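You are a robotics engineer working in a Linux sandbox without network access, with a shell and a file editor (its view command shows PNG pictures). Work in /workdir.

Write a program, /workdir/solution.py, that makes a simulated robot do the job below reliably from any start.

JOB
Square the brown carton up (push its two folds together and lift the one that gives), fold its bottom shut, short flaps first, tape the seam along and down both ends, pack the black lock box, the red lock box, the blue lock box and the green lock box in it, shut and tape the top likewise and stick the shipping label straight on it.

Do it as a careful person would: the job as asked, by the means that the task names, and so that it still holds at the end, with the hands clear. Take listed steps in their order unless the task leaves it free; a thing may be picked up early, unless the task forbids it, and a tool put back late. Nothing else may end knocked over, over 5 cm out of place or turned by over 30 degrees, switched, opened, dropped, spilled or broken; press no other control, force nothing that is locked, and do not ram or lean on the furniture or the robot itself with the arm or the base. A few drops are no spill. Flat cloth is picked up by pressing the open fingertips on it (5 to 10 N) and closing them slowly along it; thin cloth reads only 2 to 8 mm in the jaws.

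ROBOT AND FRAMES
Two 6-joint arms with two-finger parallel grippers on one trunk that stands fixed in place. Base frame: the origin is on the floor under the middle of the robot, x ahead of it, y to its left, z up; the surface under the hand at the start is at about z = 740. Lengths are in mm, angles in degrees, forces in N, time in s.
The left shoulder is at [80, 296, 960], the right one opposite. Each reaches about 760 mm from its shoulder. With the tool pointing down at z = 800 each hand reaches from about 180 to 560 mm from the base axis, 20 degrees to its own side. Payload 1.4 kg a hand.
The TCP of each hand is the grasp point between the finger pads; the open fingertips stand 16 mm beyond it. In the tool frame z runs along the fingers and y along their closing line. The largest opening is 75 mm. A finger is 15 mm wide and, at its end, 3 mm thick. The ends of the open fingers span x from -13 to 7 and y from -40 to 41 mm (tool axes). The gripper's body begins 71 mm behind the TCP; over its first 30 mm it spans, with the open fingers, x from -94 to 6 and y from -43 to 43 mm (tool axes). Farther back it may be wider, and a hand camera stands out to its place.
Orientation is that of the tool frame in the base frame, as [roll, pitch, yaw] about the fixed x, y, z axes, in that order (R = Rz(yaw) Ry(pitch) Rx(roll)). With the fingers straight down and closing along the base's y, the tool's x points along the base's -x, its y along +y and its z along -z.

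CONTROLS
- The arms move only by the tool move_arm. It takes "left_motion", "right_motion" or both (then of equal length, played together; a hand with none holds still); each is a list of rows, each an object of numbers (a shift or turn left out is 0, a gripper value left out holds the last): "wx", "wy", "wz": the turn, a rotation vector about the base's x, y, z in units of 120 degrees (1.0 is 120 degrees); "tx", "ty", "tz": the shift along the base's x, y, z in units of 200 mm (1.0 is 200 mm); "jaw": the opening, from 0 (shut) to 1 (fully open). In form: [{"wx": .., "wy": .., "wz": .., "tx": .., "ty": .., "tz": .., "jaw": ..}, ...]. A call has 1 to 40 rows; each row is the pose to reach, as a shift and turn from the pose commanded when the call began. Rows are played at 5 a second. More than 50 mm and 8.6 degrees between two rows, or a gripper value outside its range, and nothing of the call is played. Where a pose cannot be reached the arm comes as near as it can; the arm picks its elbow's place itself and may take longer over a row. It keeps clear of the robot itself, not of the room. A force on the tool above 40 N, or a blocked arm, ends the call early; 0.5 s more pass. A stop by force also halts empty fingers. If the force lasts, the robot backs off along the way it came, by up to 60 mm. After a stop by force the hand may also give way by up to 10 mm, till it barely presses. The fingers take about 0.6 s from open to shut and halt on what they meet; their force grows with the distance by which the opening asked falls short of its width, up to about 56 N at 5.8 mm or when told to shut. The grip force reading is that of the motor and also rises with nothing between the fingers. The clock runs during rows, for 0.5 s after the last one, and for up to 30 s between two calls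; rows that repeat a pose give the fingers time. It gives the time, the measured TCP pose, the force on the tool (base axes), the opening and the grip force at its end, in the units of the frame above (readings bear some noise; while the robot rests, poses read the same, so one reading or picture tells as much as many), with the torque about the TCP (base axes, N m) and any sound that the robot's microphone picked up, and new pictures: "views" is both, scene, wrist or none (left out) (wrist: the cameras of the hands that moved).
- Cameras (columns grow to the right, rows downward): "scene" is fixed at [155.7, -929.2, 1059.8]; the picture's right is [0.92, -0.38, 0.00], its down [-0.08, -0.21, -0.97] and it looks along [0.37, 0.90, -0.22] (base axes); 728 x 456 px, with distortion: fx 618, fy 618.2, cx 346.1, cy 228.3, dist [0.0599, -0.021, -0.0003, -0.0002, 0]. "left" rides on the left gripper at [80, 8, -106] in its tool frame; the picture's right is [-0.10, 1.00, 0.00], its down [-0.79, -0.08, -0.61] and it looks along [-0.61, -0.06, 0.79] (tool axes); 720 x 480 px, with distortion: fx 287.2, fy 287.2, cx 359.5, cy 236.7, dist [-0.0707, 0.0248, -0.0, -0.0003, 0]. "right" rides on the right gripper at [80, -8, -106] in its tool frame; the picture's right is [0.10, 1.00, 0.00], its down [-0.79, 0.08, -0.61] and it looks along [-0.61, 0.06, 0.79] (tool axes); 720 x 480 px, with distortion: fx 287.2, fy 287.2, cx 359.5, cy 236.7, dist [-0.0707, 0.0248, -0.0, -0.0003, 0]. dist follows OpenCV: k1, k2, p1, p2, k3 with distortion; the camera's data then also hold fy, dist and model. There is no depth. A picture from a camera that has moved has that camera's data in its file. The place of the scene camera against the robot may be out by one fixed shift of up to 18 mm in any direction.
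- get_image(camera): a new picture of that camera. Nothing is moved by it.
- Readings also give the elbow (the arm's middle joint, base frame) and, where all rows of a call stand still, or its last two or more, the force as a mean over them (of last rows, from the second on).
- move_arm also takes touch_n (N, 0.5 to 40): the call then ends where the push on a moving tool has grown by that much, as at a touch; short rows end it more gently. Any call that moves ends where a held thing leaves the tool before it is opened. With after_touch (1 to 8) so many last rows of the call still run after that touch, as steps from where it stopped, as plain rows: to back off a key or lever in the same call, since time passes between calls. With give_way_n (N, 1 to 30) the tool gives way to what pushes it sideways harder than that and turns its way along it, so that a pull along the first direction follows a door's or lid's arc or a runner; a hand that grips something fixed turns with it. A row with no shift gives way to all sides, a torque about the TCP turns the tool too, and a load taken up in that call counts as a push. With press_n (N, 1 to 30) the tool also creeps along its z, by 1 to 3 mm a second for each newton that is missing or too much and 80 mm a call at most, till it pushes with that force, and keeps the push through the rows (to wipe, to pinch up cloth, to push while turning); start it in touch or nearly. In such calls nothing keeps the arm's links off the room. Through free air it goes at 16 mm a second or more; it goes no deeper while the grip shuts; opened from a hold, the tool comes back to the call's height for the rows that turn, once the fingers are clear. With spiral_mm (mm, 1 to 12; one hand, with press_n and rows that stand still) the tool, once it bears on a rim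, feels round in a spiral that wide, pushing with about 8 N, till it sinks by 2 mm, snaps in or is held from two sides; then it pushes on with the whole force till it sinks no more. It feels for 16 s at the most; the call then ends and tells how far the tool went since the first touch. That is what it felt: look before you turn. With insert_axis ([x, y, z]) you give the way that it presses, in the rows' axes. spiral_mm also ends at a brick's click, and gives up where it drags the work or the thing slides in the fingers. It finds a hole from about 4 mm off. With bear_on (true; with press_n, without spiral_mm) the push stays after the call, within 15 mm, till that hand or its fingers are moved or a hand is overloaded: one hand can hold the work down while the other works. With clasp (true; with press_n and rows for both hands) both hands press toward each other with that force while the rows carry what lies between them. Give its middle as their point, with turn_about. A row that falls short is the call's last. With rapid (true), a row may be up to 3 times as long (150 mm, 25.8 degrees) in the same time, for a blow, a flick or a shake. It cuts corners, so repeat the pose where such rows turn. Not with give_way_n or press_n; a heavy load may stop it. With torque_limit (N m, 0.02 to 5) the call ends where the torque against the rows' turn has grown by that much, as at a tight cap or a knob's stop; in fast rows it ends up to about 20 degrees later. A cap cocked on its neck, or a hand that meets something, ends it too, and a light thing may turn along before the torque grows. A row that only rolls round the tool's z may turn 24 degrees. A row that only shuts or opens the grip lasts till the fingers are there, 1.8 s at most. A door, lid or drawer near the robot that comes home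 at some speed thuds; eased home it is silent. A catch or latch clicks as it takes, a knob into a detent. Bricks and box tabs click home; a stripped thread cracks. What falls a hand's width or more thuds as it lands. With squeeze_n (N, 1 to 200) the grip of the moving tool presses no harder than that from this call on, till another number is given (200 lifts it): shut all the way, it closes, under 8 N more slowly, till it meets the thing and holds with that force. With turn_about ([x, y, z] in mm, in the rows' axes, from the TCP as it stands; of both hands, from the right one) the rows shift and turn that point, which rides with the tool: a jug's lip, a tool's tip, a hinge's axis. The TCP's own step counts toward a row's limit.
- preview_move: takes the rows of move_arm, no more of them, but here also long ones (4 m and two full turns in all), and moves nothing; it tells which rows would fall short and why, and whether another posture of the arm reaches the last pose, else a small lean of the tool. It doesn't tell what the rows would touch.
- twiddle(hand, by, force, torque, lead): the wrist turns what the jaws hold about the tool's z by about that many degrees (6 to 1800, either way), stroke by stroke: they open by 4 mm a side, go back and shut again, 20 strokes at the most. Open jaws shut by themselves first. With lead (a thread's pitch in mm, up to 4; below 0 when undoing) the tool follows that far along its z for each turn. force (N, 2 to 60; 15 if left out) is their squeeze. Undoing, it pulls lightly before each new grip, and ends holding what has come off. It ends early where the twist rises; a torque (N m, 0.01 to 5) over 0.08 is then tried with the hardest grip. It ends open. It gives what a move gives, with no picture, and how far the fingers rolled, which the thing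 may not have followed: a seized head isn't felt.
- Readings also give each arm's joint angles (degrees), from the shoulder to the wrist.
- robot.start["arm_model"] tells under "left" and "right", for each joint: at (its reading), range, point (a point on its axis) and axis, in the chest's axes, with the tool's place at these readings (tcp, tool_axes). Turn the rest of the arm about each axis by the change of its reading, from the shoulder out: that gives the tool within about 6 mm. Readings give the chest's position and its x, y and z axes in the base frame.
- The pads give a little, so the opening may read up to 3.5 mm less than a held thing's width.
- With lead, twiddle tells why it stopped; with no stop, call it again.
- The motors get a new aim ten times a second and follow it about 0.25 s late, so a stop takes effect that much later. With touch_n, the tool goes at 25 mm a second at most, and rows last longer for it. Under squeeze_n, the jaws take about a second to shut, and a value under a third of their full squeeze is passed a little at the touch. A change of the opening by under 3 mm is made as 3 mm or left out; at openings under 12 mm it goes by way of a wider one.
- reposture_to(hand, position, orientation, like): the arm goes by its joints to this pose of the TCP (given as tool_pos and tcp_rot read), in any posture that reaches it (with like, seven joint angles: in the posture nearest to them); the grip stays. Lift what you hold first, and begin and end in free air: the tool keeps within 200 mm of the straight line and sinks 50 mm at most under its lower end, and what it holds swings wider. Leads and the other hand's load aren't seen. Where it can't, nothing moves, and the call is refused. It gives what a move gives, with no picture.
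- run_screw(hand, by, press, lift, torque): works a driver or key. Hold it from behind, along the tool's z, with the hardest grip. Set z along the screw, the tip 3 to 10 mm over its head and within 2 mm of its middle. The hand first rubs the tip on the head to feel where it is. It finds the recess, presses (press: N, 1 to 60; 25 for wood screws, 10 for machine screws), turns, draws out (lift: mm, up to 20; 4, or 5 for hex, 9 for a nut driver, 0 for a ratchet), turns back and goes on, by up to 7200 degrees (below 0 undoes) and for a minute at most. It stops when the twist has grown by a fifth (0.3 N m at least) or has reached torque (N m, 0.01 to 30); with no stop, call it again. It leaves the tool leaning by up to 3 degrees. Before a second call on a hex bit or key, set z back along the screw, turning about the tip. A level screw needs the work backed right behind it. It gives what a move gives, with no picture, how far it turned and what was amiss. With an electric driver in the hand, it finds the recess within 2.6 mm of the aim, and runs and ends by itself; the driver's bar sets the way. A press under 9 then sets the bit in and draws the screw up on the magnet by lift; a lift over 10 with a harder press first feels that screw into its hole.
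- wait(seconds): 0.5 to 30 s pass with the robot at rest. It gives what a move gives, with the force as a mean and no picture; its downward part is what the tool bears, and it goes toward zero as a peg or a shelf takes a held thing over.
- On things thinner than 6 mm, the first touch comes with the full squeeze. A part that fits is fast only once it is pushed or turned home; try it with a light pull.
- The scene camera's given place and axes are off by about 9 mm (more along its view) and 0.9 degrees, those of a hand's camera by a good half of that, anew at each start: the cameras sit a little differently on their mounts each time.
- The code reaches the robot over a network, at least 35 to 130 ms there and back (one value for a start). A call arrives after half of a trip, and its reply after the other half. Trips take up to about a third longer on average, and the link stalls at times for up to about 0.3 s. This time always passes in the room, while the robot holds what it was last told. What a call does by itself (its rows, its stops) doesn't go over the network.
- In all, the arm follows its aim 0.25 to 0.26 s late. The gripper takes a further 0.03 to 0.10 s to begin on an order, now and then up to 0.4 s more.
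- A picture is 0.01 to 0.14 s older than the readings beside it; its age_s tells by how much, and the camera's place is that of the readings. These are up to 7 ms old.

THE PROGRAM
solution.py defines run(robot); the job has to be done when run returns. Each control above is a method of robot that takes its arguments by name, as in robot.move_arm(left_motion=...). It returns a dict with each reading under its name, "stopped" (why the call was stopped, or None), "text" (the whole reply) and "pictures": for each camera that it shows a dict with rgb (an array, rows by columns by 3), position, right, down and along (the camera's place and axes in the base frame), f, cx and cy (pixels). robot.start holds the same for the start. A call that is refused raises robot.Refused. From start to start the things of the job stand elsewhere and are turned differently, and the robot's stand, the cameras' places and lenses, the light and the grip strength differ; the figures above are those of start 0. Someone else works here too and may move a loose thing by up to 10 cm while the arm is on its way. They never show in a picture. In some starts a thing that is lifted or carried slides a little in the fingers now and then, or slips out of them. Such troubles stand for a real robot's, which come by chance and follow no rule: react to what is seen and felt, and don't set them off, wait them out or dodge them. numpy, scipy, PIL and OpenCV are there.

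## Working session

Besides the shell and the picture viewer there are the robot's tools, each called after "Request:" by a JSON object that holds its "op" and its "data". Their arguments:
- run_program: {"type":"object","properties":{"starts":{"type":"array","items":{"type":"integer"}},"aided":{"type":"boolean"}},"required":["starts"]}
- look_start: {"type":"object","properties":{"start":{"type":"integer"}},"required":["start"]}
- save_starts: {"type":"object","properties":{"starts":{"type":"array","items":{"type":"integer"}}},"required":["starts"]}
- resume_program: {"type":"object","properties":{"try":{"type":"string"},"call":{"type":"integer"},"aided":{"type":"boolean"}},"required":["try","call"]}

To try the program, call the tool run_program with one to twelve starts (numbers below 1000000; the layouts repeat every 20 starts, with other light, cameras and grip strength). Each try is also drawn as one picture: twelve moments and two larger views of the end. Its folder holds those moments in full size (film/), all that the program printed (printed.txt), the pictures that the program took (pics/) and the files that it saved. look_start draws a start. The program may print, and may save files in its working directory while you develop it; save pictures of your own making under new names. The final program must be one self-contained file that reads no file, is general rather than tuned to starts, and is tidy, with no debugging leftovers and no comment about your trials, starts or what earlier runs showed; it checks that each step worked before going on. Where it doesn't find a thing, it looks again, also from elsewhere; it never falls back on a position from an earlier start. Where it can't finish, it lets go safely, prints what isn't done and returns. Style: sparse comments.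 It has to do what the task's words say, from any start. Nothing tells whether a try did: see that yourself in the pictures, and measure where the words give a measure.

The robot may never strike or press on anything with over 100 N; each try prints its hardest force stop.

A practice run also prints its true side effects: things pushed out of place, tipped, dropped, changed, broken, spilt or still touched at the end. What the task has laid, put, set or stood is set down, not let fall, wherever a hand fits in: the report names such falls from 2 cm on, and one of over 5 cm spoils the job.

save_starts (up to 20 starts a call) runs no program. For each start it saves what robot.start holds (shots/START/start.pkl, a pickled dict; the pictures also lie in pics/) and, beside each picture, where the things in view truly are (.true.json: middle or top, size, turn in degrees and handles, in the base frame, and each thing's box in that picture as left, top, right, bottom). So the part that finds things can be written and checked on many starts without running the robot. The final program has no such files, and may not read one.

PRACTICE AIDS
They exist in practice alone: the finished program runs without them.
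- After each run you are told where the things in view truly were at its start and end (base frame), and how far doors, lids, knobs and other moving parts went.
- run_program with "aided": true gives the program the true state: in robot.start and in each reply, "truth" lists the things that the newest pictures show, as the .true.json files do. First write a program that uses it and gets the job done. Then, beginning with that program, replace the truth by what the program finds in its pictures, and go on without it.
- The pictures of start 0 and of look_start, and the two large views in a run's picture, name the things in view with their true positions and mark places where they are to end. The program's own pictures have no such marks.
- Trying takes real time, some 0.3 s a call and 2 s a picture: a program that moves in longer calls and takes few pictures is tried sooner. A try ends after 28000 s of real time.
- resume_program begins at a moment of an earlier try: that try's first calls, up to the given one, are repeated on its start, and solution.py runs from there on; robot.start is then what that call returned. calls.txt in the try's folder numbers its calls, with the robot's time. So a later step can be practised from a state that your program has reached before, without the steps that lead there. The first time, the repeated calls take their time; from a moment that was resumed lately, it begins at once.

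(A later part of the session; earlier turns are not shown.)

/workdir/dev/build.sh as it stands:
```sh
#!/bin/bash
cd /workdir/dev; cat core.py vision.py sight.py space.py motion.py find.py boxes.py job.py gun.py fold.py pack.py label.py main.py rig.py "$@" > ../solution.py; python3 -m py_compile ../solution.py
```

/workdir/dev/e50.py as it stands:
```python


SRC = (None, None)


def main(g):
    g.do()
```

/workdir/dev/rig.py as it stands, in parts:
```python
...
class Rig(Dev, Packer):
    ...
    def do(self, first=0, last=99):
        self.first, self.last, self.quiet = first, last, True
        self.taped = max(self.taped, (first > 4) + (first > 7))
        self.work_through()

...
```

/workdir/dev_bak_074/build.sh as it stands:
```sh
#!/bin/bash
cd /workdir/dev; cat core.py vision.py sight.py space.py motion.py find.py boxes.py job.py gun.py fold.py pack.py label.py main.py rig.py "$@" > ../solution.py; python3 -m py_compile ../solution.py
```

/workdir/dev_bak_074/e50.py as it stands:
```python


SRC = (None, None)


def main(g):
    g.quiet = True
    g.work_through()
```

View /workdir/v/m.png

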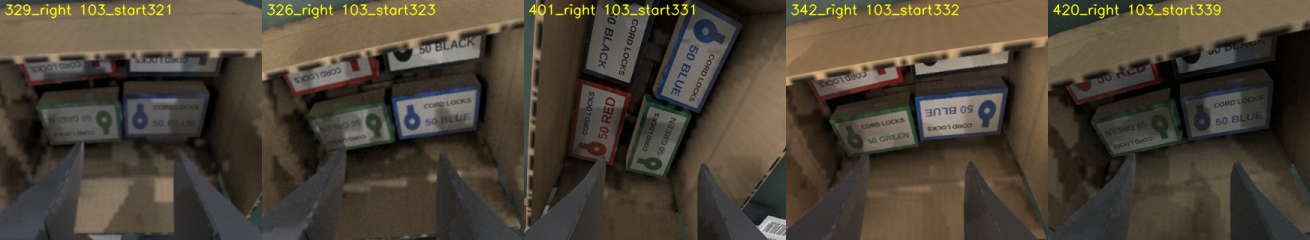

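View /workdir/v/m2.png

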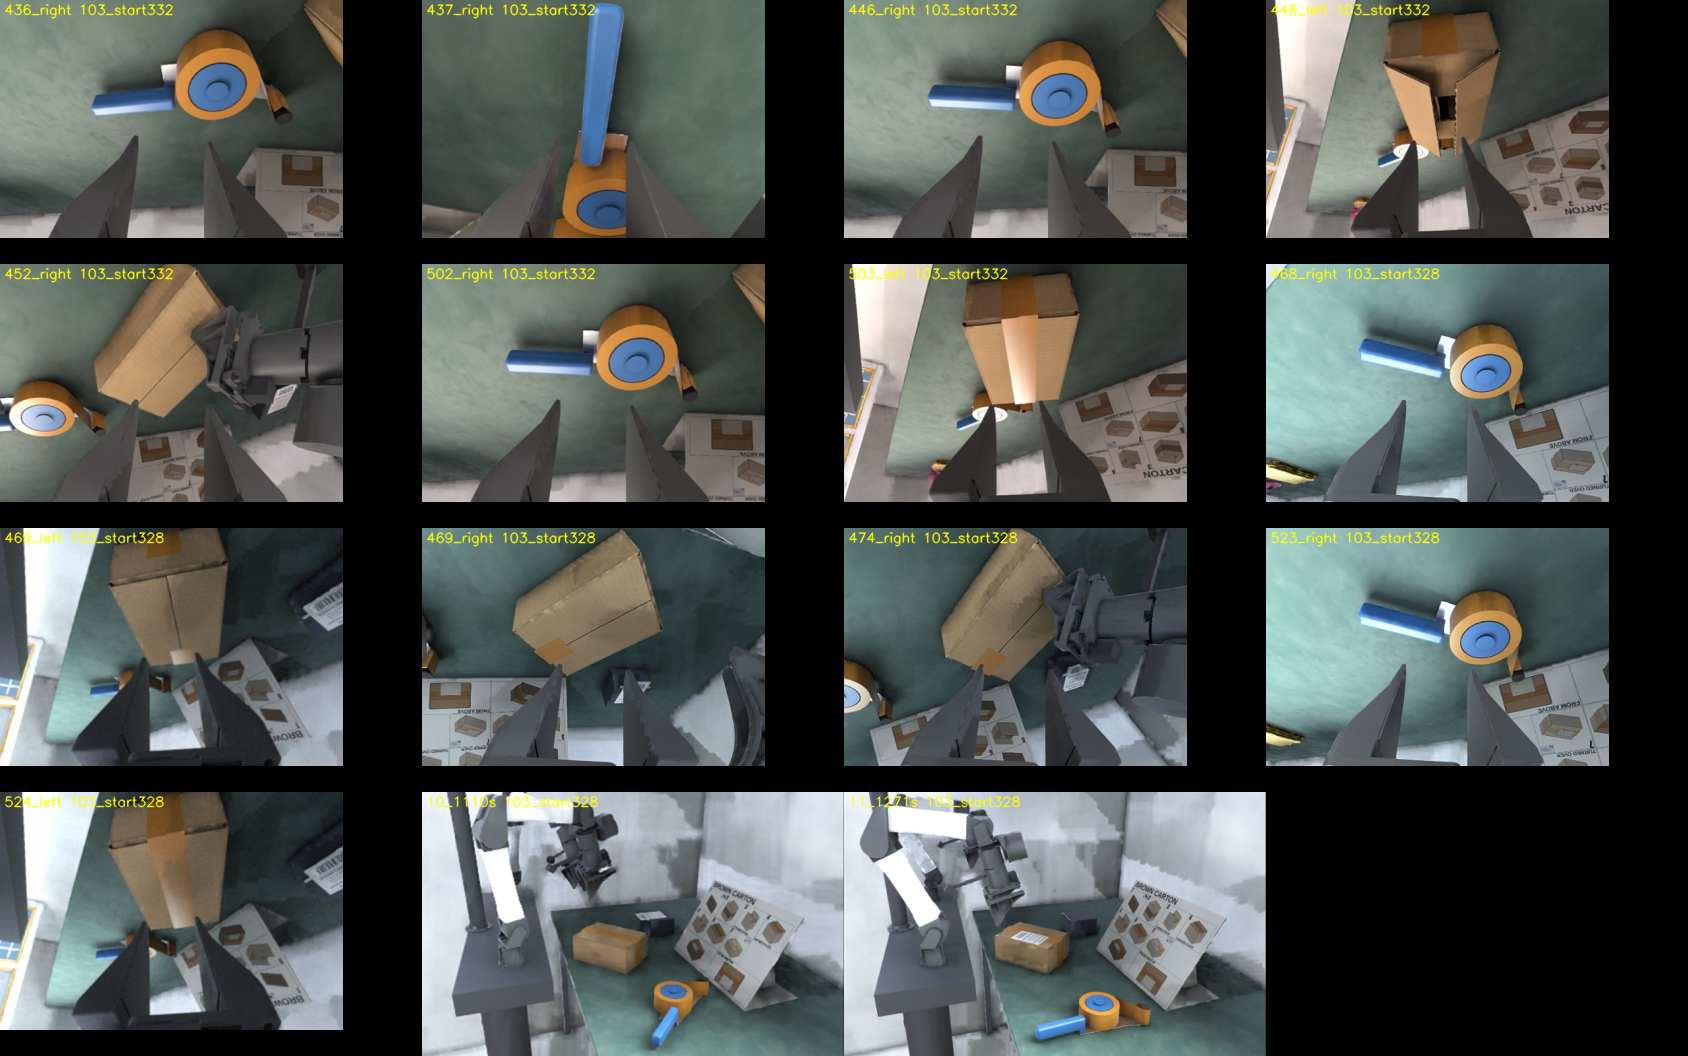

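```bash
cd /workdir; sed -n '1,/def tape(/p' dev/gun.py; grep -n '# dev' dev/gun.py | tail -3 | cut -c1-250
```

```text
ROLLER, GUN_MASS = np.array([148., -53.5, 30.]), .44
TAPE_DEPTH, STEADY_WIDTH = 62, 36
WORK_GRIP = pose([-47, -19, 24], facing(0, 25, 0, 180))
GUN_BALLS = np.array([[35 + 38 * np.cos(a), 7 + 38 * np.sin(a), z, 18] for a in np.arange(0, 6.2, .63) for z in (17, 43)] +
                     [[x, -19, 29, 20] for x in (-135, -105, -75, -45)] +
                     [[x, y, z, 13] for x, y in ((148, -53.5), (126, -37), (104, -25)) for z in (13, 30, 47)])
GUN_MIDDLE, GUN_TAIL = np.array([20., -8, 28]), np.array([-132., -19, 30])
GUN_TOUCHES = np.array([[x, -19 + 10 * s, 30, *s * Y] for x in (-130, -85) for s in (1, -1)] +
                       [[*[35, 7, 28] + 55 * heading(a), *heading(a)] for a in (70, 110, 150, 250, 280)] + [[105, -49, 14, *heading(-100)]])


def gun_on(S, along, up, lean):
    """The gun with its roller's axle at a place over the seam S, leaning forward from the upright."""
    along, up, lean = np.broadcast_arrays(along, up, np.asarray(lean, float))
    return S @ pose(np.stack([along, 0 * along, up], -1), turn(Y, lean) @ np.array([[0, -1, 0], [0, 0, 1], [-1, 0, 0.]])) @ pose(-ROLLER)


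def gun_ways(F, grip):
    T = F @ grip
    return np.stack([T @ pose(-65 * Z), T, shifted(T, 35 * Z)], -3)


def flip_way(F):
    """The hand's way that lifts the overturned gun at F by its tail, swings it through and lays it over its nose; and where it then lies."""
    rise, Q = np.radians([68, 52, 36, 20, 6]), F @ inv(OVERTURNED) @ pose(apply(OVERTURNED, GUN_TAIL) * [1, 1, 0])
    along, up = np.r_[-5, 0, 0, 0, 60, 284 * np.cos(rise) - 50, 220], np.r_[86, 21, 170, 325, 310, 284 * np.sin(rise), 95]
    way = pose(np.c_[along, 0 * along, up], facing(0, np.r_[5, 5, 26, 48, np.linspace(20, 12, 7)]))
    return Q[..., None, :, :] @ way, Q @ pose(232 * X, turn(Z, 180)) @ pose(-GUN_TAIL * [1, 1, 0])


class GunJob(Job):
    gun_used = False

    def grasp_gun(self, way, squeeze=200):
        """Shuts the fingers on the handle at way[1]. False where the gun is no longer where it was, or is missed."""
        there = self.arrive({'right': way[0]}, self.find_gun, jaw={'right': 50})
        self.home = self.home if self.gun_used else self.gun
        if not there:
            return False
        self.go(right=way[1], speed=70, hold=1)
        self.stay('right', jaw={'right': 0}, hold=4, squeeze_n=squeeze, views='wrist')
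        if not 18 < self.right.width < 26:
            self.stay('right', jaw={'right': 50}, hold=2)
            self.go(right=way[0], speed=100)
            return False
        self.gun_used = True
        return True

    def take_gun(self, grip):
        way, arm = gun_ways(self.gun, grip), self.right
        if not self.grasp_gun(way):
            return False
        self.grip, self.carrying = grip, 'gun'
        self.seat = self.gun_seat()
        arm.hold(grip, GUN_BALLS, GUN_MIDDLE, GUN_MASS)
        arm.point = apply(inv(grip), ROLLER)
        self.blocks = {name: b for name, b in self.blocks.items() if not name.startswith('gun')}
        self.go(right=way[2], speed=60, hold=1)
        return True

    def gun_seat(self):
        """Where the hand's camera sees the gun, against its place in the fingers."""
        F = self.right.now @ inv(self.grip)
        seen = GUN.carried(self.seen(False), F, [8, .5, 6, .5, .3, .5], [[x, 0, z, 0, 0, 0] for x in (0, -10, 10) for z in (0, -8)])[0]
        print('   in hand gun', (inv(F) @ seen)[:3, 3])  # dev
        self.show_gun()  # dev
        return (inv(F) @ seen)[:3, 3]

    def lay_gun(self, F):
        way = gun_ways(F, self.grip)
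        self.travel(right=way[2], hold=1)
        if self.right.width < 15:
            raise Failed('the tape gun has left the fingers')
        self.go(right=way[1], speed=40)
        self.put_gun(F)
        self.release('right', 50)
        self.go(right=way[0], speed=100)
        self.find_gun()

    def flip_gun(self):
        """Turns the overturned gun right side up: it pivots in a light grip, and is held fast only while it is swung."""
        (way, goal), arm = flip_way(self.gun), self.right
        print('flip', self.count, placing(self.gun))  # dev
        if not self.grasp_gun(way, 15):
            return
        arm.hold(pose(), NOTHING, 0 * Z, GUN_MASS)
        with suppress(Stopped):
            self.go(right=way[2:4], speed=70, spin=20, hold=4)
            self.show_gun(False)  # dev
            self.stay('right', jaw={'right': 0}, hold=2)
            self.go(right=way[4], speed=60, spin=20, hold=2)
            self.show_gun(False)  # dev
            self.go(right=way[5], speed=30)
            self.show_gun(False)  # dev
        self.put_gun(goal)
        arm.drop()
        if arm.width > 15:
            self.stay('right', jaw={'right': 0}, hold=2, squeeze_n=15)
            self.go(right=way[6:10], speed=70, hold=1)
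            self.show_gun(False)  # dev
            self.release('right', 50)
            self.go(right=way[10], speed=100)
        self.find_gun()

    def gun_room(self, F):
        """How far the gun at these places stays from other things and the work place, and inside the table's edge."""
        P = apply(F[..., None, :, :], GUN_BALLS[::2, :3])
        room, edge = np.min([block_gap(P, 18, *b) for b in [self.zone, *self.besides('gun')]], 0), self.on_table(P)
        return np.where((edge[..., :10].min(-1) > 20) & (edge.min(-1) > -30), room, -1)

    def handy(self, F, least=20):
        """Those of the places at which the gun is out of the way and can be taken for work or, overturned, be flipped; best first."""
        room, ways = self.gun_room(F), gun_ways(F, WORK_GRIP)
        if self.overturned:
            ways, goals = flip_way(F)
            room = np.minimum(room, self.gun_room(goals))
        bonus = np.minimum(room, 70) / 10 - norm(F[:, :3, 3] - self.home[:3, 3], axis=1) / 60
        return F[room > least][[i for score, i in self.ranked('right', ways[room > least], ('gun', 'table'), 50, bonus[room > least])]]

    def gun_places(self):
        x, y, yaw = combinations(np.arange(100, 561, 20), np.arange(-680, -329, 20), np.arange(-60, 121, 10))
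        F = pose(np.c_[x, y, 0 * x + TABLE], turn(Z, yaw))
        return self.handy(F @ pose(R=turn(Z, -90)) @ OVERTURNED if self.overturned else F)

    def move_gun(self, places):
        x, tilt, roll = np.transpose([(-70, 0, 0), (-66, 15, 0), (-64, 30, 0), (-64, 44, 0), (-47, 25, 180), (-47, 10, 180), (-47, -5, 180), (-50, -20, 180)])
        grips = pose(np.c_[x, 0 * x - 19, 0 * x + 24], facing(0, tilt, 0, roll))
        if self.overturned:
            grips = pose([-12, -38, 56], turn(X, 180)) @ shifted(grips, -12 * X * (tilt == 0)[:, None])
        holds = lambda F: np.reshape(self.ranked('right', gun_ways(F, grips), ('gun', 'table'), 50, -np.abs(tilt) / 10), (-1, 2))
        for attempt in range(8):
            found = holds(self.gun)
            k, j = combinations(np.arange(len(found)), np.arange(len(places)))
            score, i = found[k, 0], found[k, 1].astype(int)
            best = len(k) and self.ranked('right', gun_ways(places[j], grips[i]), ('gun', 'table'), 50, score - j / 10, count=20)
            if best:
                n = best[0][1]
                print('move gun', placing(places[j[n]]), x[i[n]], tilt[i[n]], roll[i[n]], best[0][0])  # dev
                if self.take_gun(grips[i[n]]):
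                    return self.lay_gun(places[j[n]])
                continue
            worth = lambda F: 20 + holds(F)[:, 0].max(initial=-20) - abs(norm(apply(F, [-100, -19, 0])[:2] - [60, -300]) - 330) / 4
            touches = GUN_TOUCHES if self.overturned else GUN_TOUCHES[:-1]
            plan = len(places) and self.plan_nudge('gun', self.gun, GUN_MIDDLE, GUN_BALLS, touches, [40, 80, 140], worth, min(worth(self.gun), 10) - 5 * self.doubt)
            if not plan:
                break
            self.gun_used = True
            self.slide(plan, self.put_gun, self.find_gun)
        raise Failed('the tape gun cannot be moved')

    def topple_gun(self):
        """Tips the gun off its edge, onto its back if there is room."""
        F = self.gun
        middle = [35, 7, 29] + 35 * F[2, :3]
        touches = np.array([[*middle + 27 * out, *out] for out in (Z, -Z)])
        plan = self.plan_nudge('gun', F, middle, GUN_BALLS, touches, [70], lambda G: (F - G)[:3, 3] @ F[:3, 2] / 5, -99)
        self.slide(plan, self.put_gun, self.find_gun) if plan else self.find_gun()

    def right_gun(self):
        for attempt in range(8):
            if self.gun[2, 2] > .5:
                return
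            self.park('left')
            if not self.overturned:
                self.topple_gun()
            elif len(self.handy(self.gun[None], 5)):
                self.flip_gun()
            else:
                self.move_gun(self.gun_places())
        raise Failed('the tape gun does not lie right side up')

    def ready_gun(self):
        """Shifts the gun on the table where it is in the way or the hand cannot take it for work as it lies."""
        self.right_gun()
        found = self.ranked('right', gun_ways(self.gun, WORK_GRIP)[None], ('gun', 'table'), 50)
        if not found or found[0][0] < 4 or self.gun_room(self.gun) < -5:
            self.move_gun(self.gun_places())

    def return_gun(self):
        x, y, yaw = combinations([0, -12, 12], [0, -12, 12], [0, -10, 10])
        order = np.argsort(np.abs(x) + np.abs(y) + np.abs(yaw))
        for attempt in range(3):
            self.right_gun()
            if near(self.gun, self.home, 25, 15):
                return
            self.move_gun((self.home @ pose(np.c_[x, y, 0 * x], turn(Z, yaw)))[order])
        raise Failed('the tape gun is not back in its place')

    def fetch_gun(self):
        """Brings the gun to the start of the seam. Where it slides in the fingers on the way, it is laid down and taken anew."""
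        self.seam = self.carton @ pose((TALL / 2 + 2) * Z, turn(Z, 90))
        for attempt in range(6):
            self.ready_gun()
            if self.take_gun(WORK_GRIP):
                self.travel(right=gun_on(self.seam, -160, -55, 0) @ self.grip, hold=1, views='wrist')
                if self.right.width < 15:
                    raise Failed('the tape gun has left the fingers')
                if norm(self.gun_seat() - self.seat) < 4.5:
                    return
                self.lay_gun(self.gun)
        raise Failed('the tape gun cannot be taken')

    def roll(self, s, z, lean, force, give=0., speed=35, **options):
        """One step of the gun's roller round the carton. Contact shifts the surface's place by up to give, the readings correct the drift."""
        S, force, held = self.seam, np.asarray(force, float), self.left.tip
        change = np.abs(force - self.right.push @ S[:3, :3]) @ [1, 0, .5]
        counter = np.array([-.7 * force[0], -apply(inv(S), held)[1] / 130 * abs(force[0]), -20])
        self.go(left=self.left.goal, right=gun_on(S @ pose(self.bias + self.trim), s, z, lean) @ self.grip, speed=speed, spin=15, hold=1,
                rows=int(change), push={'right': S[:3, :3] @ force, 'left': S[:3, :3] @ counter}, **options)
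        self.seam = S @ pose((self.left.tip - held) @ S[:3, 0] * X)
        err = apply(inv(self.seam), self.right.tip) - [s, 0, z] - self.bias
        if norm(err) < 25:
            self.bias = np.clip(self.bias + np.clip(err, -give, give) * (force != 0), -14, 14)
            self.trim = np.clip(self.trim - .6 * err * (force == 0), -12, 12)
        self.state(self.count, s, z, round(lean), 'F', self.right.exerted() @ S[:3, :3], 'err', err, 'bias', self.bias, 'trim', self.trim, 'slid', apply(inv(self.carton), self.seam[:3, 3])[1].round(1))  # dev
        self.sounds += [word for word in str(self.reply.get('heard')).split(', ') if word in ('rip', 'snap')]
        return err

    def steady(self, rights):
        """The left fingertips, spread so that it cannot spin, press the carton down beside the seam, clear of these poses of the right hand."""
        along, azimuth, tilt, roll = combinations([60, 72, 84], np.arange(90, 141, 10), [30, 40, 45, 50, 55], [0, 180])
        T = self.seam @ tip_at(np.c_[along, 0 * along - 55, 0 * along], facing(azimuth, tilt, 0, roll))
        ways = shifted(T[:, None], np.array([30, 0])[:, None] * Z)
        found = self.ranked('left', ways, 'carton', STEADY_WIDTH, -tilt / 6)
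        if not found:
            raise Failed('the carton cannot be steadied')
        score, i = np.array(found).T
        i = i.astype(int)
        with self.left.supposing(push=-20 * Z), self.right.supposing(push=0 * Z):
            gap = np.min([self.arm_gap(T[i], right[None], (STEADY_WIDTH, None)) for right in rights], 0)
        k = np.argmax(np.minimum(gap, 16) + score / 2)
        print('steady', gap[k], score[k], along[i[k]], azimuth[i[k]], tilt[i[k]], roll[i[k]])  # dev
        self.go(left=shifted(self.left.goal, 25 * Z), push={'left': 0 * Z}, speed=50)
        self.travel(left=ways[i[k], 0], jaw={'left': STEADY_WIDTH})
        self.go(left=shifted(T[i[k]], 2 * Z), speed=50)
        self.go(left=T[i[k]], speed=5, push={'left': -14 * Z})
        self.state(self.count, 'steady', self.left.exerted(), apply(inv(self.seam), self.left.tip))  # dev

    def tape(self, last):
217:        self.state(self.count, s, z, round(lean), 'F', self.right.exerted() @ S[:3, :3], 'err', err, 'bias', self.bias, 'trim', self.trim, 'slid', apply(inv(self.carton), self.seam[:3, 3])[1].round(1))  # dev
234:        print('steady', gap[k], score[k], along[i[k]], azimuth[i[k]], tilt[i[k]], roll[i[k]])  # dev
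239:        self.state(self.count, 'steady', self.left.exerted(), apply(inv(self.seam), self.left.tip))  # dev
```

```bash
cd /workdir; for d in runs/0[89]?_start* runs/10?_start*; do [ -f $d/out.txt ] || continue; n=$(grep -c '^steady' $d/out.txt); k=$(grep -c '^sealed' $d/out.txt); [ $k -gt 0 ] && echo -n "$(basename $d | sed s/_start/:/)=$n/$k "; done; echo; cat dev/e58.py; grep -n "steady" runs/102_start432/out.txt | head; awk '/STEP 7/{f=1} f' runs/102_start432/out.txt | grep "bias" | head -14 | tr -s ' ' | cut -c1-170
```

```text
081:228=2/2 081:229=2/2 081:230=2/2 081:232=2/2 081:234=1/1 081:235=2/2 081:236=2/2 081:237=2/2 081:239=3/2 082:0=1/1 085:249=2/2 085:252=2/2 085:253=2/2 085:255=2/2 085:256=1/1 085:257=2/2 085:258=1/1 085:259=2/2 088:247=1/1 089:248=2/2 089:256=2/2 089:261=2/2 089:262=3/2 089:263=2/2 089:264=1/1 089:265=2/2 089:267=2/2 089:270=2/2 089:278=2/2 093:280=2/2 093:281=2/2 093:282=2/2 093:283=2/2 093:284=2/2 093:286=2/2 093:288=2/2 093:291=2/2 093:292=2/2 093:293=2/2 093:294=2/2 093:299=3/2 095:305=2/2 095:311=2/2 095:312=2/2 102:420=2/2 102:421=2/2 102:422=2/2 102:423=2/2 102:424=2/2 102:427=2/2 102:429=2/2 102:431=2/2 102:432=2/2 102:433=2/2 102:434=2/2 102:439=2/2 


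SRC = (None, None)


def main(g):
    l = [l for l in pickle.load(open('/workdir/runs/095_start311/log2.pkl', 'rb')) if l['n'] == 218][0]
    for h in HANDS:
        g.arms[h].par = l['arms'][h]['par']
    g.__dict__.update(l['memo'])
    g.quiet = True
    for h in HANDS:
        g.aim_anew(h)
    g.find_carton()
    g.find_box('black')
    g.quiet = False
    g.pack_box('black', SLOTS[0])
127:steady 16.278702711964144 8.333333333333332 72 110 40 180
128:     149 steady [  0.    0.1 -15.5] [ 73.1 -51.9   5.8] K [ 427.9 -130.8  861.2] yaw 45.1 bb=90 fb=90 lb=90 rb=90
383:steady 16.4837957386153 7.5 72 120 45 180
384:     367 steady [  0.4  -0.6 -15.6] [ 74.5 -52.3   5.6] K [ 416.2 -143.2  787.3] yaw 41.4 bb=90 bt=90 fb=90 ft=90 lb=90 lt=90 rt=90
 348 -140 -62 0 F [0.1 0.1 0.9] err [-3.3 0.9 -2.4] bias [-0. 0. -4.5] trim [ 2. -0.5 1.4] slid 2.3 K [ 416.3 -143.1 787.3] yaw 41.6 bb=90 bt=90 fb=90 ft=90 lb=90 lt=90
 349 -134 -62 0 F [-0. -0. 0.1] err [ 1.5 -0.8 -0.3] bias [ 0. 0. -4.5] trim [ 1.1 -0. 1.6] slid 2.2 K [ 416.3 -143.1 787.3] yaw 41.6 bb=90 bt=90 fb=90 ft=90 lb=90 lt=90
 350 -127 -62 0 F [1.6 0.1 0.1] err [-0.5 0.2 0.2] bias [-0.5 0. -4.5] trim [ 1.1 -0.1 1.6] slid 2.4 K [ 416.3 -143.1 787.3] yaw 41.6 bb=90 bt=90 fb=90 ft=90 lb=90 lt=90
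 351 -125 -62 0 F [5.9 0.2 0.5] err [-5.5 -0.2 -0.2] bias [-3.5 0. -4.5] trim [ 1.1 -0.1 1.7] slid 2.4 K [ 416.3 -143.1 787.3] yaw 41.6 bb=90 bt=90 fb=90 ft=90 lb=90 lt=9
 352 -125 -45 0 F [5.7 0.7 1.2] err [-2.7 -0.1 -1.3] bias [-4.5 0. -4.5] trim [ 1.1 -0. 2.5] slid 2.4 K [ 416.3 -143.1 787.3] yaw 41.6 bb=90 bt=90 fb=90 ft=90 lb=90 lt=90
 353 -125 -28 0 F [5.7 0.3 0.5] err [-2. 0.5 -1.1] bias [-5.5 0. -4.5] trim [ 1.1 -0.3 3.1] slid 2.4 K [ 416.3 -143.1 787.3] yaw 41.6 bb=90 bt=90 fb=90 ft=90 lb=90 lt=90
 354 -125 -11 0 F [5.7 0.6 0.6] err [-1.1 0.9 -1.7] bias [-5.5 0. -4.5] trim [ 1.1 -0.8 4.2] slid 2.3 K [ 416.3 -143.1 787.3] yaw 41.6 bb=90 bt=90 fb=90 ft=90 lb=90 lt=90
 355 -126 -10 1 F [ 0.1 -0.2 -0.4] err [ 1. 0.9 -0.2] bias [-5.5 0. -4.5] trim [ 0.5 -1.4 4.3] slid 2.1 K [ 416.3 -143.1 787.3] yaw 41.6 bb=90 bt=90 fb=90 ft=90 lb=90 lt=
 356 -124 20 2 F [ 0.1 -0.1 -0.2] err [-0.4 -0. 1.1] bias [-5.5 0. -4.5] trim [ 0.8 -1.4 3.6] slid 2.1 K [ 416.3 -143.1 787.3] yaw 41.6 bb=90 bt=90 fb=90 ft=90 lb=90 lt=9
 357 -100 20 4 F [ 0.1 -0.2 -0.1] err [-0.6 -1.1 3.1] bias [-5.5 0. -4.5] trim [ 1.1 -0.7 1.8] slid 2.1 K [ 416.3 -143.1 787.3] yaw 41.6 bb=90 bt=90 fb=90 ft=90 lb=90 lt=
 358 -98 13 5 F [-0.1 -0.6 -2.4] err [ 2.5 2.8 -1.9] bias [-5.5 0. -6.4] trim [-0.3 -2.4 1.8] slid 2.1 K [ 416.3 -143.1 787.3] yaw 41.6 bb=90 bt=90 fb=90 ft=90 lb=90 lt=9
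 359 -98 12 5 F [-0.1 -1.2 -7.5] err [1.6 1.3 0.8] bias [-5.5 0. -5.6] trim [-1.3 -3.2 1.8] slid 2.0 K [ 416.3 -143.1 787.3] yaw 41.6 bb=90 bt=90 fb=90 ft=90 lb=90 lt=90
 360 -75 12 7 F [ 0.3 -1. -7. ] err [-7.3 -0. 0.3] bias [-5.5 0. -5.3] trim [ 3.1 -3.2 1.8] slid 2.0 K [ 416.3 -143.1 787.3] yaw 41.6 bb=90 bt=90 fb=90 ft=90 lb=90 lt=90
 361 -50 12 8 F [ 0.4 -0.5 -6.2] err [-2.3 -0.4 0.3] bias [-5.5 0. -5.1] trim [ 4.5 -2.9 1.8] slid 2.0 K [ 416.3 -143.1 787.3] yaw 41.6 bb=90 bt=90 fb=90 ft=90 lb=90 lt=9
```

```bash
cd /workdir; cat dev/e59.py; cat > dev/e60.py <<'E'


SRC = (None, None)


def main(g):
    g.do(0, 8)
E
diff dev/e50.py dev/e60.py; dev/build.sh e60.py; for r in 081_start239 089_start262 093_start299; do echo == $r; grep -n "^steady\|^sealed\|Trouble\|^STEP [47]" runs/$r/out.txt | cut -c1-130; done
```

```text
SRC = (None, None)


def main(g):
    g.do(0, 3)
7c7
<     g.do()
---
>     g.do(0, 8)
== 081_start239
51:STEP 4 folding and taping the bottom 75 230.1 32
133:steady 19.108165400693707 6.666666666666666 72 110 50 180
159:Trouble with folding and taping the bottom: stopped in row 4 (right hand): the held thing left the tool; the commanded pose is
164:STEP 4 folding and taping the bottom 186 458.2 52
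200:steady 17.67270928564126 6.666666666666666 72 110 50 180
230:sealed True True
358:STEP 7 folding and taping the top 339 857.4 84
426:steady 19.60977021084804 6.666666666666666 72 110 50 180
457:sealed True True
467:Trouble with putting the tape gun back: an arm fell short of its aim
484:Trouble with putting the tape gun back: an arm fell short of its aim
== 089_start262
45:STEP 4 folding and taping the bottom 67 220.4 38
126:steady 16.58320667908058 7.5 84 110 45 180
154:sealed 1 True
297:STEP 7 folding and taping the top 288 744.8 85
364:steady 21.212155378294305 7.5 72 110 45 180
426:steady 19.150659757928928 7.5 72 120 45 180
455:sealed 2 True
== 093_start299
65:STEP 4 folding and taping the bottom 77 244.8 42
126:Trouble with folding and taping the bottom: stopped in row 8 (right hand): the held thing left the tool; the commanded pose is
131:STEP 4 folding and taping the bottom 162 430.8 63
167:steady 17.324341818288552 7.311846232287695 72 110 45 180
194:sealed 1 True
353:STEP 7 folding and taping the top 337 891.1 100
422:steady 16.866004956841447 7.5 72 110 45 180
486:steady 16.207832929527775 8.333333333333332 60 110 40 180
516:sealed 2 True
```

```bash
cd /workdir; for r in 089_start262:335:364 093_start299:393:422; do IFS=: read a b c <<< "$r"; echo == $a; sed -n "${b},${c}p" runs/$a/out.txt | tr -s ' ' | sed 's/ K \[.*//; s/^#\([0-9]*\).*\(heard.*\)/   #\1 \2/' | cut -c1-150; done
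```

```text
== 089_start262
 stays [-0. -1.2 -0.1] 0.92 595
 found 330 blue tape gun [ 505.9 -480.8 63.4] [(0.92, 595)] err [-1.4 3.8 0.3] 
 in hand gun [4.8 0.5 7.6]
 gun 332 22.0 ('err', array([-2.3, -0.9, -6.2]), -0.2, 3) F [-0.6 0.7 0.3]
 in hand gun [6.2 0.8 7.7]
 gun 334 22.0 ('err', array([5. , 5.4, 4.6]), -106.1, 88) F [-0.3 -0.4 0.2]
 335 -140 -62 0 F [ 0. -0.3 -0.6] err [-1.6 0.1 -1.9] bias [-0. 0. -4.5] trim [ 0.9 -0.1 1.1] slid 0.9
 336 -134 -62 0 F [-0.1 -0. -0.1] err [ 2. 0.1 -0.7] bias [ 0. 0. -4.5] trim [-0.3 -0.1 1.5] slid 0.9
 337 -127 -62 0 F [ 1.2 -0.6 -1. ] err [4.2 0.8 1.6] bias [ 4.2 0. -4.5] trim [-0.3 -0.5 0.6] slid 1.2
   #338 heard: rip
 338 -125 -62 0 F [ 5.8 -0.2 -0.6] err [-4.4 -0.9 -0.4] bias [ 1.2 0. -4.5] trim [-0.3 0. 0.8] slid 0.1
   #339 heard: rip
 339 -125 -45 0 F [5.6 0.8 1. ] err [-2. -0.1 -2.8] bias [ 0.2 0. -4.5] trim [-0.3 0. 2.5] slid 0.1
   #340 heard: snap, rip
 340 -125 -28 0 F [5.6 0.6 0.8] err [-1. 0.9 -1.6] bias [-0.8 0. -4.5] trim [-0.3 -0.5 3.4] slid 0.1
   #341 heard: rip
 341 -125 -11 0 F [5.5 0.3 0.9] err [-0. 1.4 -1.3] bias [-0.8 0. -4.5] trim [-0.3 -1.4 4.2] slid 0.1
 342 -126 -10 1 F [ 0. -0.5 -0.5] err [-1.2 0.2 3.2] bias [-0.8 0. -4.5] trim [ 0.4 -1.5 2.3] slid 0.7
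 343 -124 20 2 F [0.2 0.7 0.5] err [-0.7 -1.9 -1.5] bias [-0.8 0. -4.5] trim [ 0.9 -0.3 3.2] slid 0.9
 344 -100 20 4 F [-0.2 -0.1 -0.5] err [ 1.9 -1.7 2.9] bias [-0.8 0. -4.5] trim [-0.2 0.7 1.4] slid 0.9
 345 -98 13 5 F [-0.2 -0.8 -2.7] err [2.1 3.1 0.9] bias [-0.8 0. -3.6] trim [-1.5 -1.2 1.4] slid 0.9
 346 -98 12 5 F [-0.1 -0.8 -6.9] err [1.4 1.9 1.3] bias [-0.8 0. -2.2] trim [-2.4 -2.3 1.4] slid 0.9
   #347 heard: rip
 347 -75 12 7 F [ 0.5 -0.8 -6.8] err [-12.5 0. 0.4] bias [-0.8 0. -1.8] trim [ 5.1 -2.3 1.4] slid 0.9
   #348 heard: rip
 348 -50 12 8 F [ 0.7 0.2 -5.4] err [-3.7 -1.1 -0.4] bias [-0.8 0. -2.2] trim [ 7.3 -1.7 1.4] slid 1.0
   #349 heard: rip
 349 -35 12 9 F [ 0.5 0.1 -5.6] err [ 1.2 0.5 -0.1] bias [-0.8 0. -2.3] trim [ 6.6 -2. 1.4] slid 0.8
 350 -20 12 10 F [ 0.4 -0.4 -6.2] err [1.5 1.3 0.1] bias [-0.8 0. -2.2] trim [ 5.7 -2.7 1.4] slid 0.8
steady 21.212155378294305 7.5 72 110 45 180
== 093_start299
 in hand gun [ 3.5 0.4 -0.6]
 gun 381 22.0 ('err', array([-0.2, 3.5, 2.5]), -0.6, 0) F [ 0.2 0.1 -0.4]
 in hand gun [ 4.5 0.3 -1.7]
 gun 383 22.0 ('err', array([ 0.1, -0.2, 3.2]), 60.9, 90) F [-0.9 -0.8 1.3]
 384 -140 -62 0 F [-0.1 -0.1 0.1] err [ 0.4 1.3 -1.9] bias [ 0. 0. -4.5] trim [-0.2 -0.8 1.1] slid 2.4
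 385 -134 -62 0 F [-0.1 0.2 0.6] err [ 1.5 -0.3 -1.2] bias [ 0. 0. -4.5] trim [-1.1 -0.6 1.8] slid 2.5
 386 -127 -62 0 F [ 1.4 0. -0.4] err [-0.6 -1.3 -1.3] bias [-0.6 0. -4.5] trim [-1.1 0.2 2.6] slid 2.3
   #387 heard: rip
 387 -125 -62 0 F [5.7 0.4 0.1] err [-5.9 -1.6 1.2] bias [-3.6 0. -4.5] trim [-1.1 1.1 1.9] slid 1.0
   #388 heard: rip, snap, rip
 388 -125 -45 0 F [5.6 0.3 1.2] err [-2.8 3.1 -1.9] bias [-4.6 0. -4.5] trim [-1.1 -0.7 3. ] slid 0.8
   #389 heard: rip
 389 -125 -28 0 F [5.6 0.2 1.3] err [-1.7 2.8 -2.1] bias [-5.6 0. -4.5] trim [-1.1 -2.4 4.3] slid 0.8
   #390 heard: rip
 390 -125 -11 0 F [5.5 0.2 1.3] err [-0.7 1.5 -2.4] bias [-5.6 0. -4.5] trim [-1.1 -3.3 5.8] slid 0.9
 391 -126 -10 1 F [ 0. -0.1 0.5] err [-1.2 -0.8 3. ] bias [-5.6 0. -4.5] trim [-0.4 -2.8 3.9] slid 2.6
 392 -124 20 2 F [0.1 0.4 0.3] err [-1.1 -3.1 0.1] bias [-5.6 0. -4.5] trim [ 0.2 -1. 3.9] slid 2.6
 393 -100 20 4 F [-0.2 0. -0.4] err [ 2. -2.6 3.3] bias [-5.6 0. -4.5] trim [-1. 0.6 1.9] slid 2.5
   #394 heard: rip
 394 -98 13 5 F [-0.1 0.5 -0.8] err [ 3.1 2.7 -1. ] bias [-5.6 0. -5.5] trim [-2.8 -1. 1.9] slid 2.4
 395 -98 12 5 F [-0.1 0.2 -5.4] err [2. 1.2 0.6] bias [-5.6 0. -4.9] trim [-4. -1.7 1.9] slid 2.4
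   #396 heard: rip
 396 -75 12 7 F [ 0.3 -0.6 -6.5] err [-9.7 0.5 0.6] bias [-5.6 0. -4.3] trim [ 1.8 -2. 1.9] slid 2.4
   #397 heard: rip
 397 -50 12 8 F [ 0.4 -0.2 -5.6] err [-3.1 0.6 -0.2] bias [-5.6 0. -4.4] trim [ 3.7 -2.4 1.9] slid 2.5
   #398 heard: rip
 398 -35 12 9 F [ 0.5 0.3 -5.1] err [-1.7 -0.9 -0.3] bias [-5.6 0. -4.7] trim [ 4.8 -1.9 1.9] slid 2.4
   #399 heard: rip
 399 -20 12 10 F [ 0.1 -0.7 -6.7] err [1.8 1.3 0.1] bias [-5.6 0. -4.6] trim [ 3.7 -2.6 1.9] slid 2.4
steady 16.866004956841447 7.5 72 110 45 180
```

Request:
{"op": "run_program", "data": {"starts": [328,332,322], "aided": true}}

```text
start 328: the program ran to its end; ended at 1015 s after 430 calls; force stops 0; side effects: none; picture: runs/104_start328/film.png
truly, at the start (base frame, mm): brown carton middle [354.0, -147.0, 742.0], turned -62.0 degrees; black lock box middle [311.0, 46.0, 758.0], turned -171.0 degrees; brown carton inside top [319.0, -166.0, 818.0], turned -62.0 degrees; red lock box middle [310.0, 198.0, 758.0], turned 73.0 degrees; blue lock box middle [492.0, 44.0, 758.0], turned -3.0 degrees; green lock box middle [535.0, 201.0, 758.0], turned 133.0 degrees; shipping label middle [624.0, 54.0, 815.0], turned -89.0 degrees; brown carton left wall middle [337.0, -116.0, 748.0], turned to 2.0 degrees (shut 90.0, open 0.0); brown carton left bottom flap middle [267.0, -154.0, 748.0], turned to 0.0 degrees (shut 90.0, open 0.0); brown carton front bottom flap middle [280.0, -187.0, 742.0], turned to 0.0 degrees (shut 90.0, open 0.0); brown carton left top flap middle [407.0, -78.0, 748.0], turned to 0.0 degrees (shut 90.0, open 0.0); brown carton front top flap middle [428.0, -107.0, 742.0], turned to 0.0 degrees (shut 90.0, open 0.0); brown carton back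 wall middle [425.0, -279.0, 751.0], turned to 178.0 degrees (shut 90.0, open 0.0); brown carton back bottom flap middle [351.0, -319.0, 751.0], turned to 0.0 degrees (shut 90.0, open 0.0); brown carton back top flap middle [499.0, -239.0, 751.0], turned to 0.0 degrees (shut 90.0, open 0.0); brown carton right wall middle [442.0, -310.0, 744.0], turned to 2.0 degrees (shut 90.0, open 0.0)
truly, at the end (base frame, mm): brown carton middle [464.0, -80.0, 787.0], turned -51.0 degrees; shipping label middle [624.0, 54.0, 815.0], turned -89.0 degrees; brown carton left top flap middle [359.0, -71.0, 829.0], turned to 90.0 degrees (shut 90.0, open 0.0); brown carton back top flap middle [375.0, -153.0, 833.0], turned to 90.2 degrees (shut 90.0, open 0.0); brown carton left wall middle [334.0, -41.0, 787.0], turned to 89.7 degrees (shut 90.0, open 0.0); brown carton front top flap middle [435.0, -104.0, 833.0], turned to 90.3 degrees (shut 90.0, open 0.0); brown carton back wall middle [345.0, -177.0, 787.0], turned to 90.3 degrees (shut 90.0, open 0.0); brown carton right top flap middle [451.0, -185.0, 829.0], turned to 90.0 degrees (shut 90.0, open 0.0); brown carton right wall middle [475.0, -215.0, 787.0], turned to 89.7 degrees (shut 90.0, open 0.0); label feeder middle [650.0, 55.0, 777.0], turned -89.0 degrees; blue tape gun middle [453.0, -525.0, 769.0], turned 38.0 degrees
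truly, parts that move: brown carton left wall turns from 90 (shut) to 0 (open) degrees: 2 at the start, 2 to 134.6 on the way, 89.7 at the end; brown carton left bottom flap turns from 90 (shut) to 0 (open) degrees: 0 at the start, 0 to 118 on the way, 89.7 at the end; brown carton front bottom flap turns from 90 (shut) to 0 (open) degrees: 0 at the start, 0 to 90.3 on the way, 90 at the end; brown carton left top flap turns from 90 (shut) to 0 (open) degrees: 0 at the start, 0 to 118 on the way, 90 at the end; brown carton front top flap turns from 90 (shut) to 0 (open) degrees: 0 at the start, -16 to 90.3 on the way, 90.3 at the end; brown carton back wall turns from 90 (shut) to 0 (open) degrees: 178 at the start, 45.4 to 178 on the way, 90.3 at the end; brown carton back bottom flap turns from 90 (shut) to 0 (open) degrees: 0 at the start, -14.2 to 90.3 on the way, 90 at the end; brown carton back top flap turns from 90 (shut) to 0 (open) degrees: 0 at the start, -5.3 to 90.3 on the way, 90.2 at the end

start 332: the program ran to its end; ended at 877 s after 378 calls; force stops 0; side effects: none; picture: runs/104_start332/film.png
truly, at the start (base frame, mm): brown carton middle [413.0, -37.0, 742.0], turned -66.0 degrees; black lock box middle [361.0, 239.0, 758.0], turned 33.0 degrees; brown carton inside top [377.0, -53.0, 818.0], turned -66.0 degrees; red lock box middle [391.0, 420.0, 758.0], turned 7.0 degrees; blue lock box middle [494.0, 169.0, 758.0], turned 152.0 degrees; green lock box middle [568.0, 338.0, 758.0], turned -69.0 degrees; shipping label middle [673.0, 209.0, 815.0], turned -86.0 degrees; brown carton left bottom flap middle [326.0, -37.0, 748.0], turned to 0.0 degrees (shut 90.0, open 0.0); brown carton front bottom flap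 middle [336.0, -70.0, 742.0], turned to 0.0 degrees (shut 90.0, open 0.0); brown carton left wall middle [399.0, -5.0, 748.0], turned to 2.0 degrees (shut 90.0, open 0.0); brown carton left top flap middle [472.0, 27.0, 748.0], turned to 0.0 degrees (shut 90.0, open 0.0); brown carton back bottom flap middle [396.0, -208.0, 751.0], turned to 0.0 degrees (shut 90.0, open 0.0); brown carton front top flap middle [490.0, -3.0, 742.0], turned to 0.0 degrees (shut 90.0, open 0.0); brown carton back wall middle [473.0, -174.0, 751.0], turned to 178.0 degrees (shut 90.0, open 0.0); brown carton right bottom flap middle [414.0, -238.0, 744.0], turned to -0.0 degrees (shut 90.0, open 0.0); brown carton right wall middle [487.0, -206.0, 744.0], turned to 2.0 degrees (shut 90.0, open 0.0)
truly, at the end (base frame, mm): brown carton middle [479.0, -96.0, 787.0], turned -50.0 degrees; shipping label middle [673.0, 209.0, 815.0], turned -86.0 degrees; brown carton left top flap middle [373.0, -88.0, 829.0], turned to 90.0 degrees (shut 90.0, open 0.0); brown carton back top flap middle [390.0, -170.0, 833.0], turned to 90.2 degrees (shut 90.0, open 0.0); brown carton left wall middle [348.0, -59.0, 787.0], turned to 89.6 degrees (shut 90.0, open 0.0); brown carton front top flap middle [449.0, -120.0, 833.0], turned to 90.3 degrees (shut 90.0, open 0.0); brown carton back wall middle [361.0, -195.0, 787.0], turned to 90.4 degrees (shut 90.0, open 0.0); brown carton right top flap middle [467.0, -202.0, 829.0], turned to 90.0 degrees (shut 90.0, open 0.0); brown carton back bottom flap middle [390.0, -170.0, 742.0], turned to 90.0 degrees (shut 90.0, open 0.0); brown carton right wall middle [491.0, -231.0, 787.0], turned to 89.6 degrees (shut 90.0, open 0.0); blue tape gun middle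 [488.0, -442.0, 769.0], turned 69.0 degrees
truly, parts that move: brown carton left bottom flap turns from 90 (shut) to 0 (open) degrees: 0 at the start, 0 to 119.3 on the way, 89.7 at the end; brown carton front bottom flap turns from 90 (shut) to 0 (open) degrees: 0 at the start, -3.9 to 90.3 on the way, 90 at the end; brown carton left wall turns from 90 (shut) to 0 (open) degrees: 2 at the start, 2 to 91.9 on the way, 89.6 at the end; brown carton left top flap turns from 90 (shut) to 0 (open) degrees: 0 at the start, 0 to 119.2 on the way, 90 at the end; brown carton back bottom flap turns from 90 (shut) to 0 (open) degrees: 0 at the start, -15.2 to 90.3 on the way, 90 at the end; brown carton front top flap turns from 90 (shut) to 0 (open) degrees: 0 at the start, -15.4 to 90.3 on the way, 90.3 at the end; brown carton back wall turns from 90 (shut) to 0 (open) degrees: 178 at the start, 45 to 178 on the way, 90.4 at the end; brown carton right bottom flap turns from 90 (shut) to 0 (open) degrees: -0 at the start, -0 to 121.4 on the way, 89.7 at the end

start 322: the program ran to its end; ended at 1007 s after 429 calls; force stops 0; side effects: none; picture: runs/104_start322/film.png
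truly, at the start (base frame, mm): brown carton middle [384.0, -91.0, 742.0], turned -90.0 degrees; black lock box middle [368.0, 74.0, 758.0], turned 164.0 degrees; brown carton inside top [344.0, -91.0, 818.0], turned -90.0 degrees; red lock box middle [311.0, 221.0, 758.0], turned -41.0 degrees; blue lock box middle [620.0, -31.0, 758.0], turned -16.0 degrees; green lock box middle [453.0, 223.0, 758.0], turned 52.0 degrees; shipping label middle [625.0, 130.0, 815.0], turned -90.0 degrees; brown carton front bottom flap middle [300.0, -91.0, 742.0], turned to 0.0 degrees (shut 90.0, open 0.0); brown carton left bottom flap middle [304.0, -56.0, 748.0], turned to 0.0 degrees (shut 90.0, open 0.0); brown carton back bottom flap middle [300.0, -241.0, 751.0], turned to 0.0 degrees (shut 90.0, open 0.0); brown carton left wall middle [384.0, -56.0, 748.0], turned to 2.0 degrees (shut 90.0, open 0.0); brown carton back wall middle [384.0, -241.0, 751.0], turned to 178.0 degrees (shut 90.0, open 0.0); brown carton right bottom flap middle [304.0, -276.0, 744.0], turned to -0.0 degrees (shut 90.0, open 0.0); brown carton right wall middle [383.0, -276.0, 744.0], turned to 2.0 degrees (shut 90.0, open 0.0); brown carton front top flap middle [468.0, -91.0, 742.0], turned to 0.0 degrees (shut 90.0, open 0.0); brown carton left top flap middle [464.0, -56.0, 748.0], turned to 0.0 degrees (shut 90.0, open 0.0)
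truly, at the end (base frame, mm): brown carton middle [476.0, -93.0, 787.0], turned -49.0 degrees; shipping label middle [625.0, 130.0, 815.0], turned -90.0 degrees; brown carton left top flap middle [370.0, -89.0, 829.0], turned to 90.0 degrees (shut 90.0, open 0.0); brown carton back top flap middle [390.0, -171.0, 833.0], turned to 90.2 degrees (shut 90.0, open 0.0); brown carton left wall middle [344.0, -61.0, 787.0], turned to 89.6 degrees (shut 90.0, open 0.0); brown carton front top flap middle [447.0, -119.0, 833.0], turned to 90.3 degrees (shut 90.0, open 0.0); brown carton back wall middle [361.0, -196.0, 787.0], turned to 90.4 degrees (shut 90.0, open 0.0); brown carton right top flap middle [467.0, -200.0, 829.0], turned to 90.0 degrees (shut 90.0, open 0.0); brown carton back bottom flap middle [390.0, -171.0, 742.0], turned to 90.0 degrees (shut 90.0, open 0.0); brown carton right wall middle [492.0, -229.0, 787.0], turned to 89.6 degrees (shut 90.0, open 0.0); blue tape gun middle [525.0, -459.0, 769.0], turned 59.0 degrees; label feeder middle [651.0, 130.0, 777.0], turned -90.0 degrees
truly, parts that move: brown carton front bottom flap turns from 90 (shut) to 0 (open) degrees: 0 at the start, -0.1 to 90.3 on the way, 90 at the end; brown carton left bottom flap turns from 90 (shut) to 0 (open) degrees: 0 at the start, 0 to 117.8 on the way, 89.7 at the end; brown carton back bottom flap turns from 90 (shut) to 0 (open) degrees: 0 at the start, -14.2 to 90.3 on the way, 90 at the end; brown carton left wall turns from 90 (shut) to 0 (open) degrees: 2 at the start, 2 to 134.3 on the way, 89.6 at the end; brown carton back wall turns from 90 (shut) to 0 (open) degrees: 178 at the start, 45.7 to 178 on the way, 90.4 at the end; brown carton right bottom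 flap turns from 90 (shut) to 0 (open) degrees: -0 at the start, -0 to 123.4 on the way, 89.7 at the end; brown carton right wall turns from 90 (shut) to 0 (open) degrees: 2 at the start, 2 to 134.3 on the way, 89.6 at the end; brown carton front top flap turns from 90 (shut) to 0 (open) degrees: 0 at the start, -15.8 to 90.3 on the way, 90.3 at the end
```

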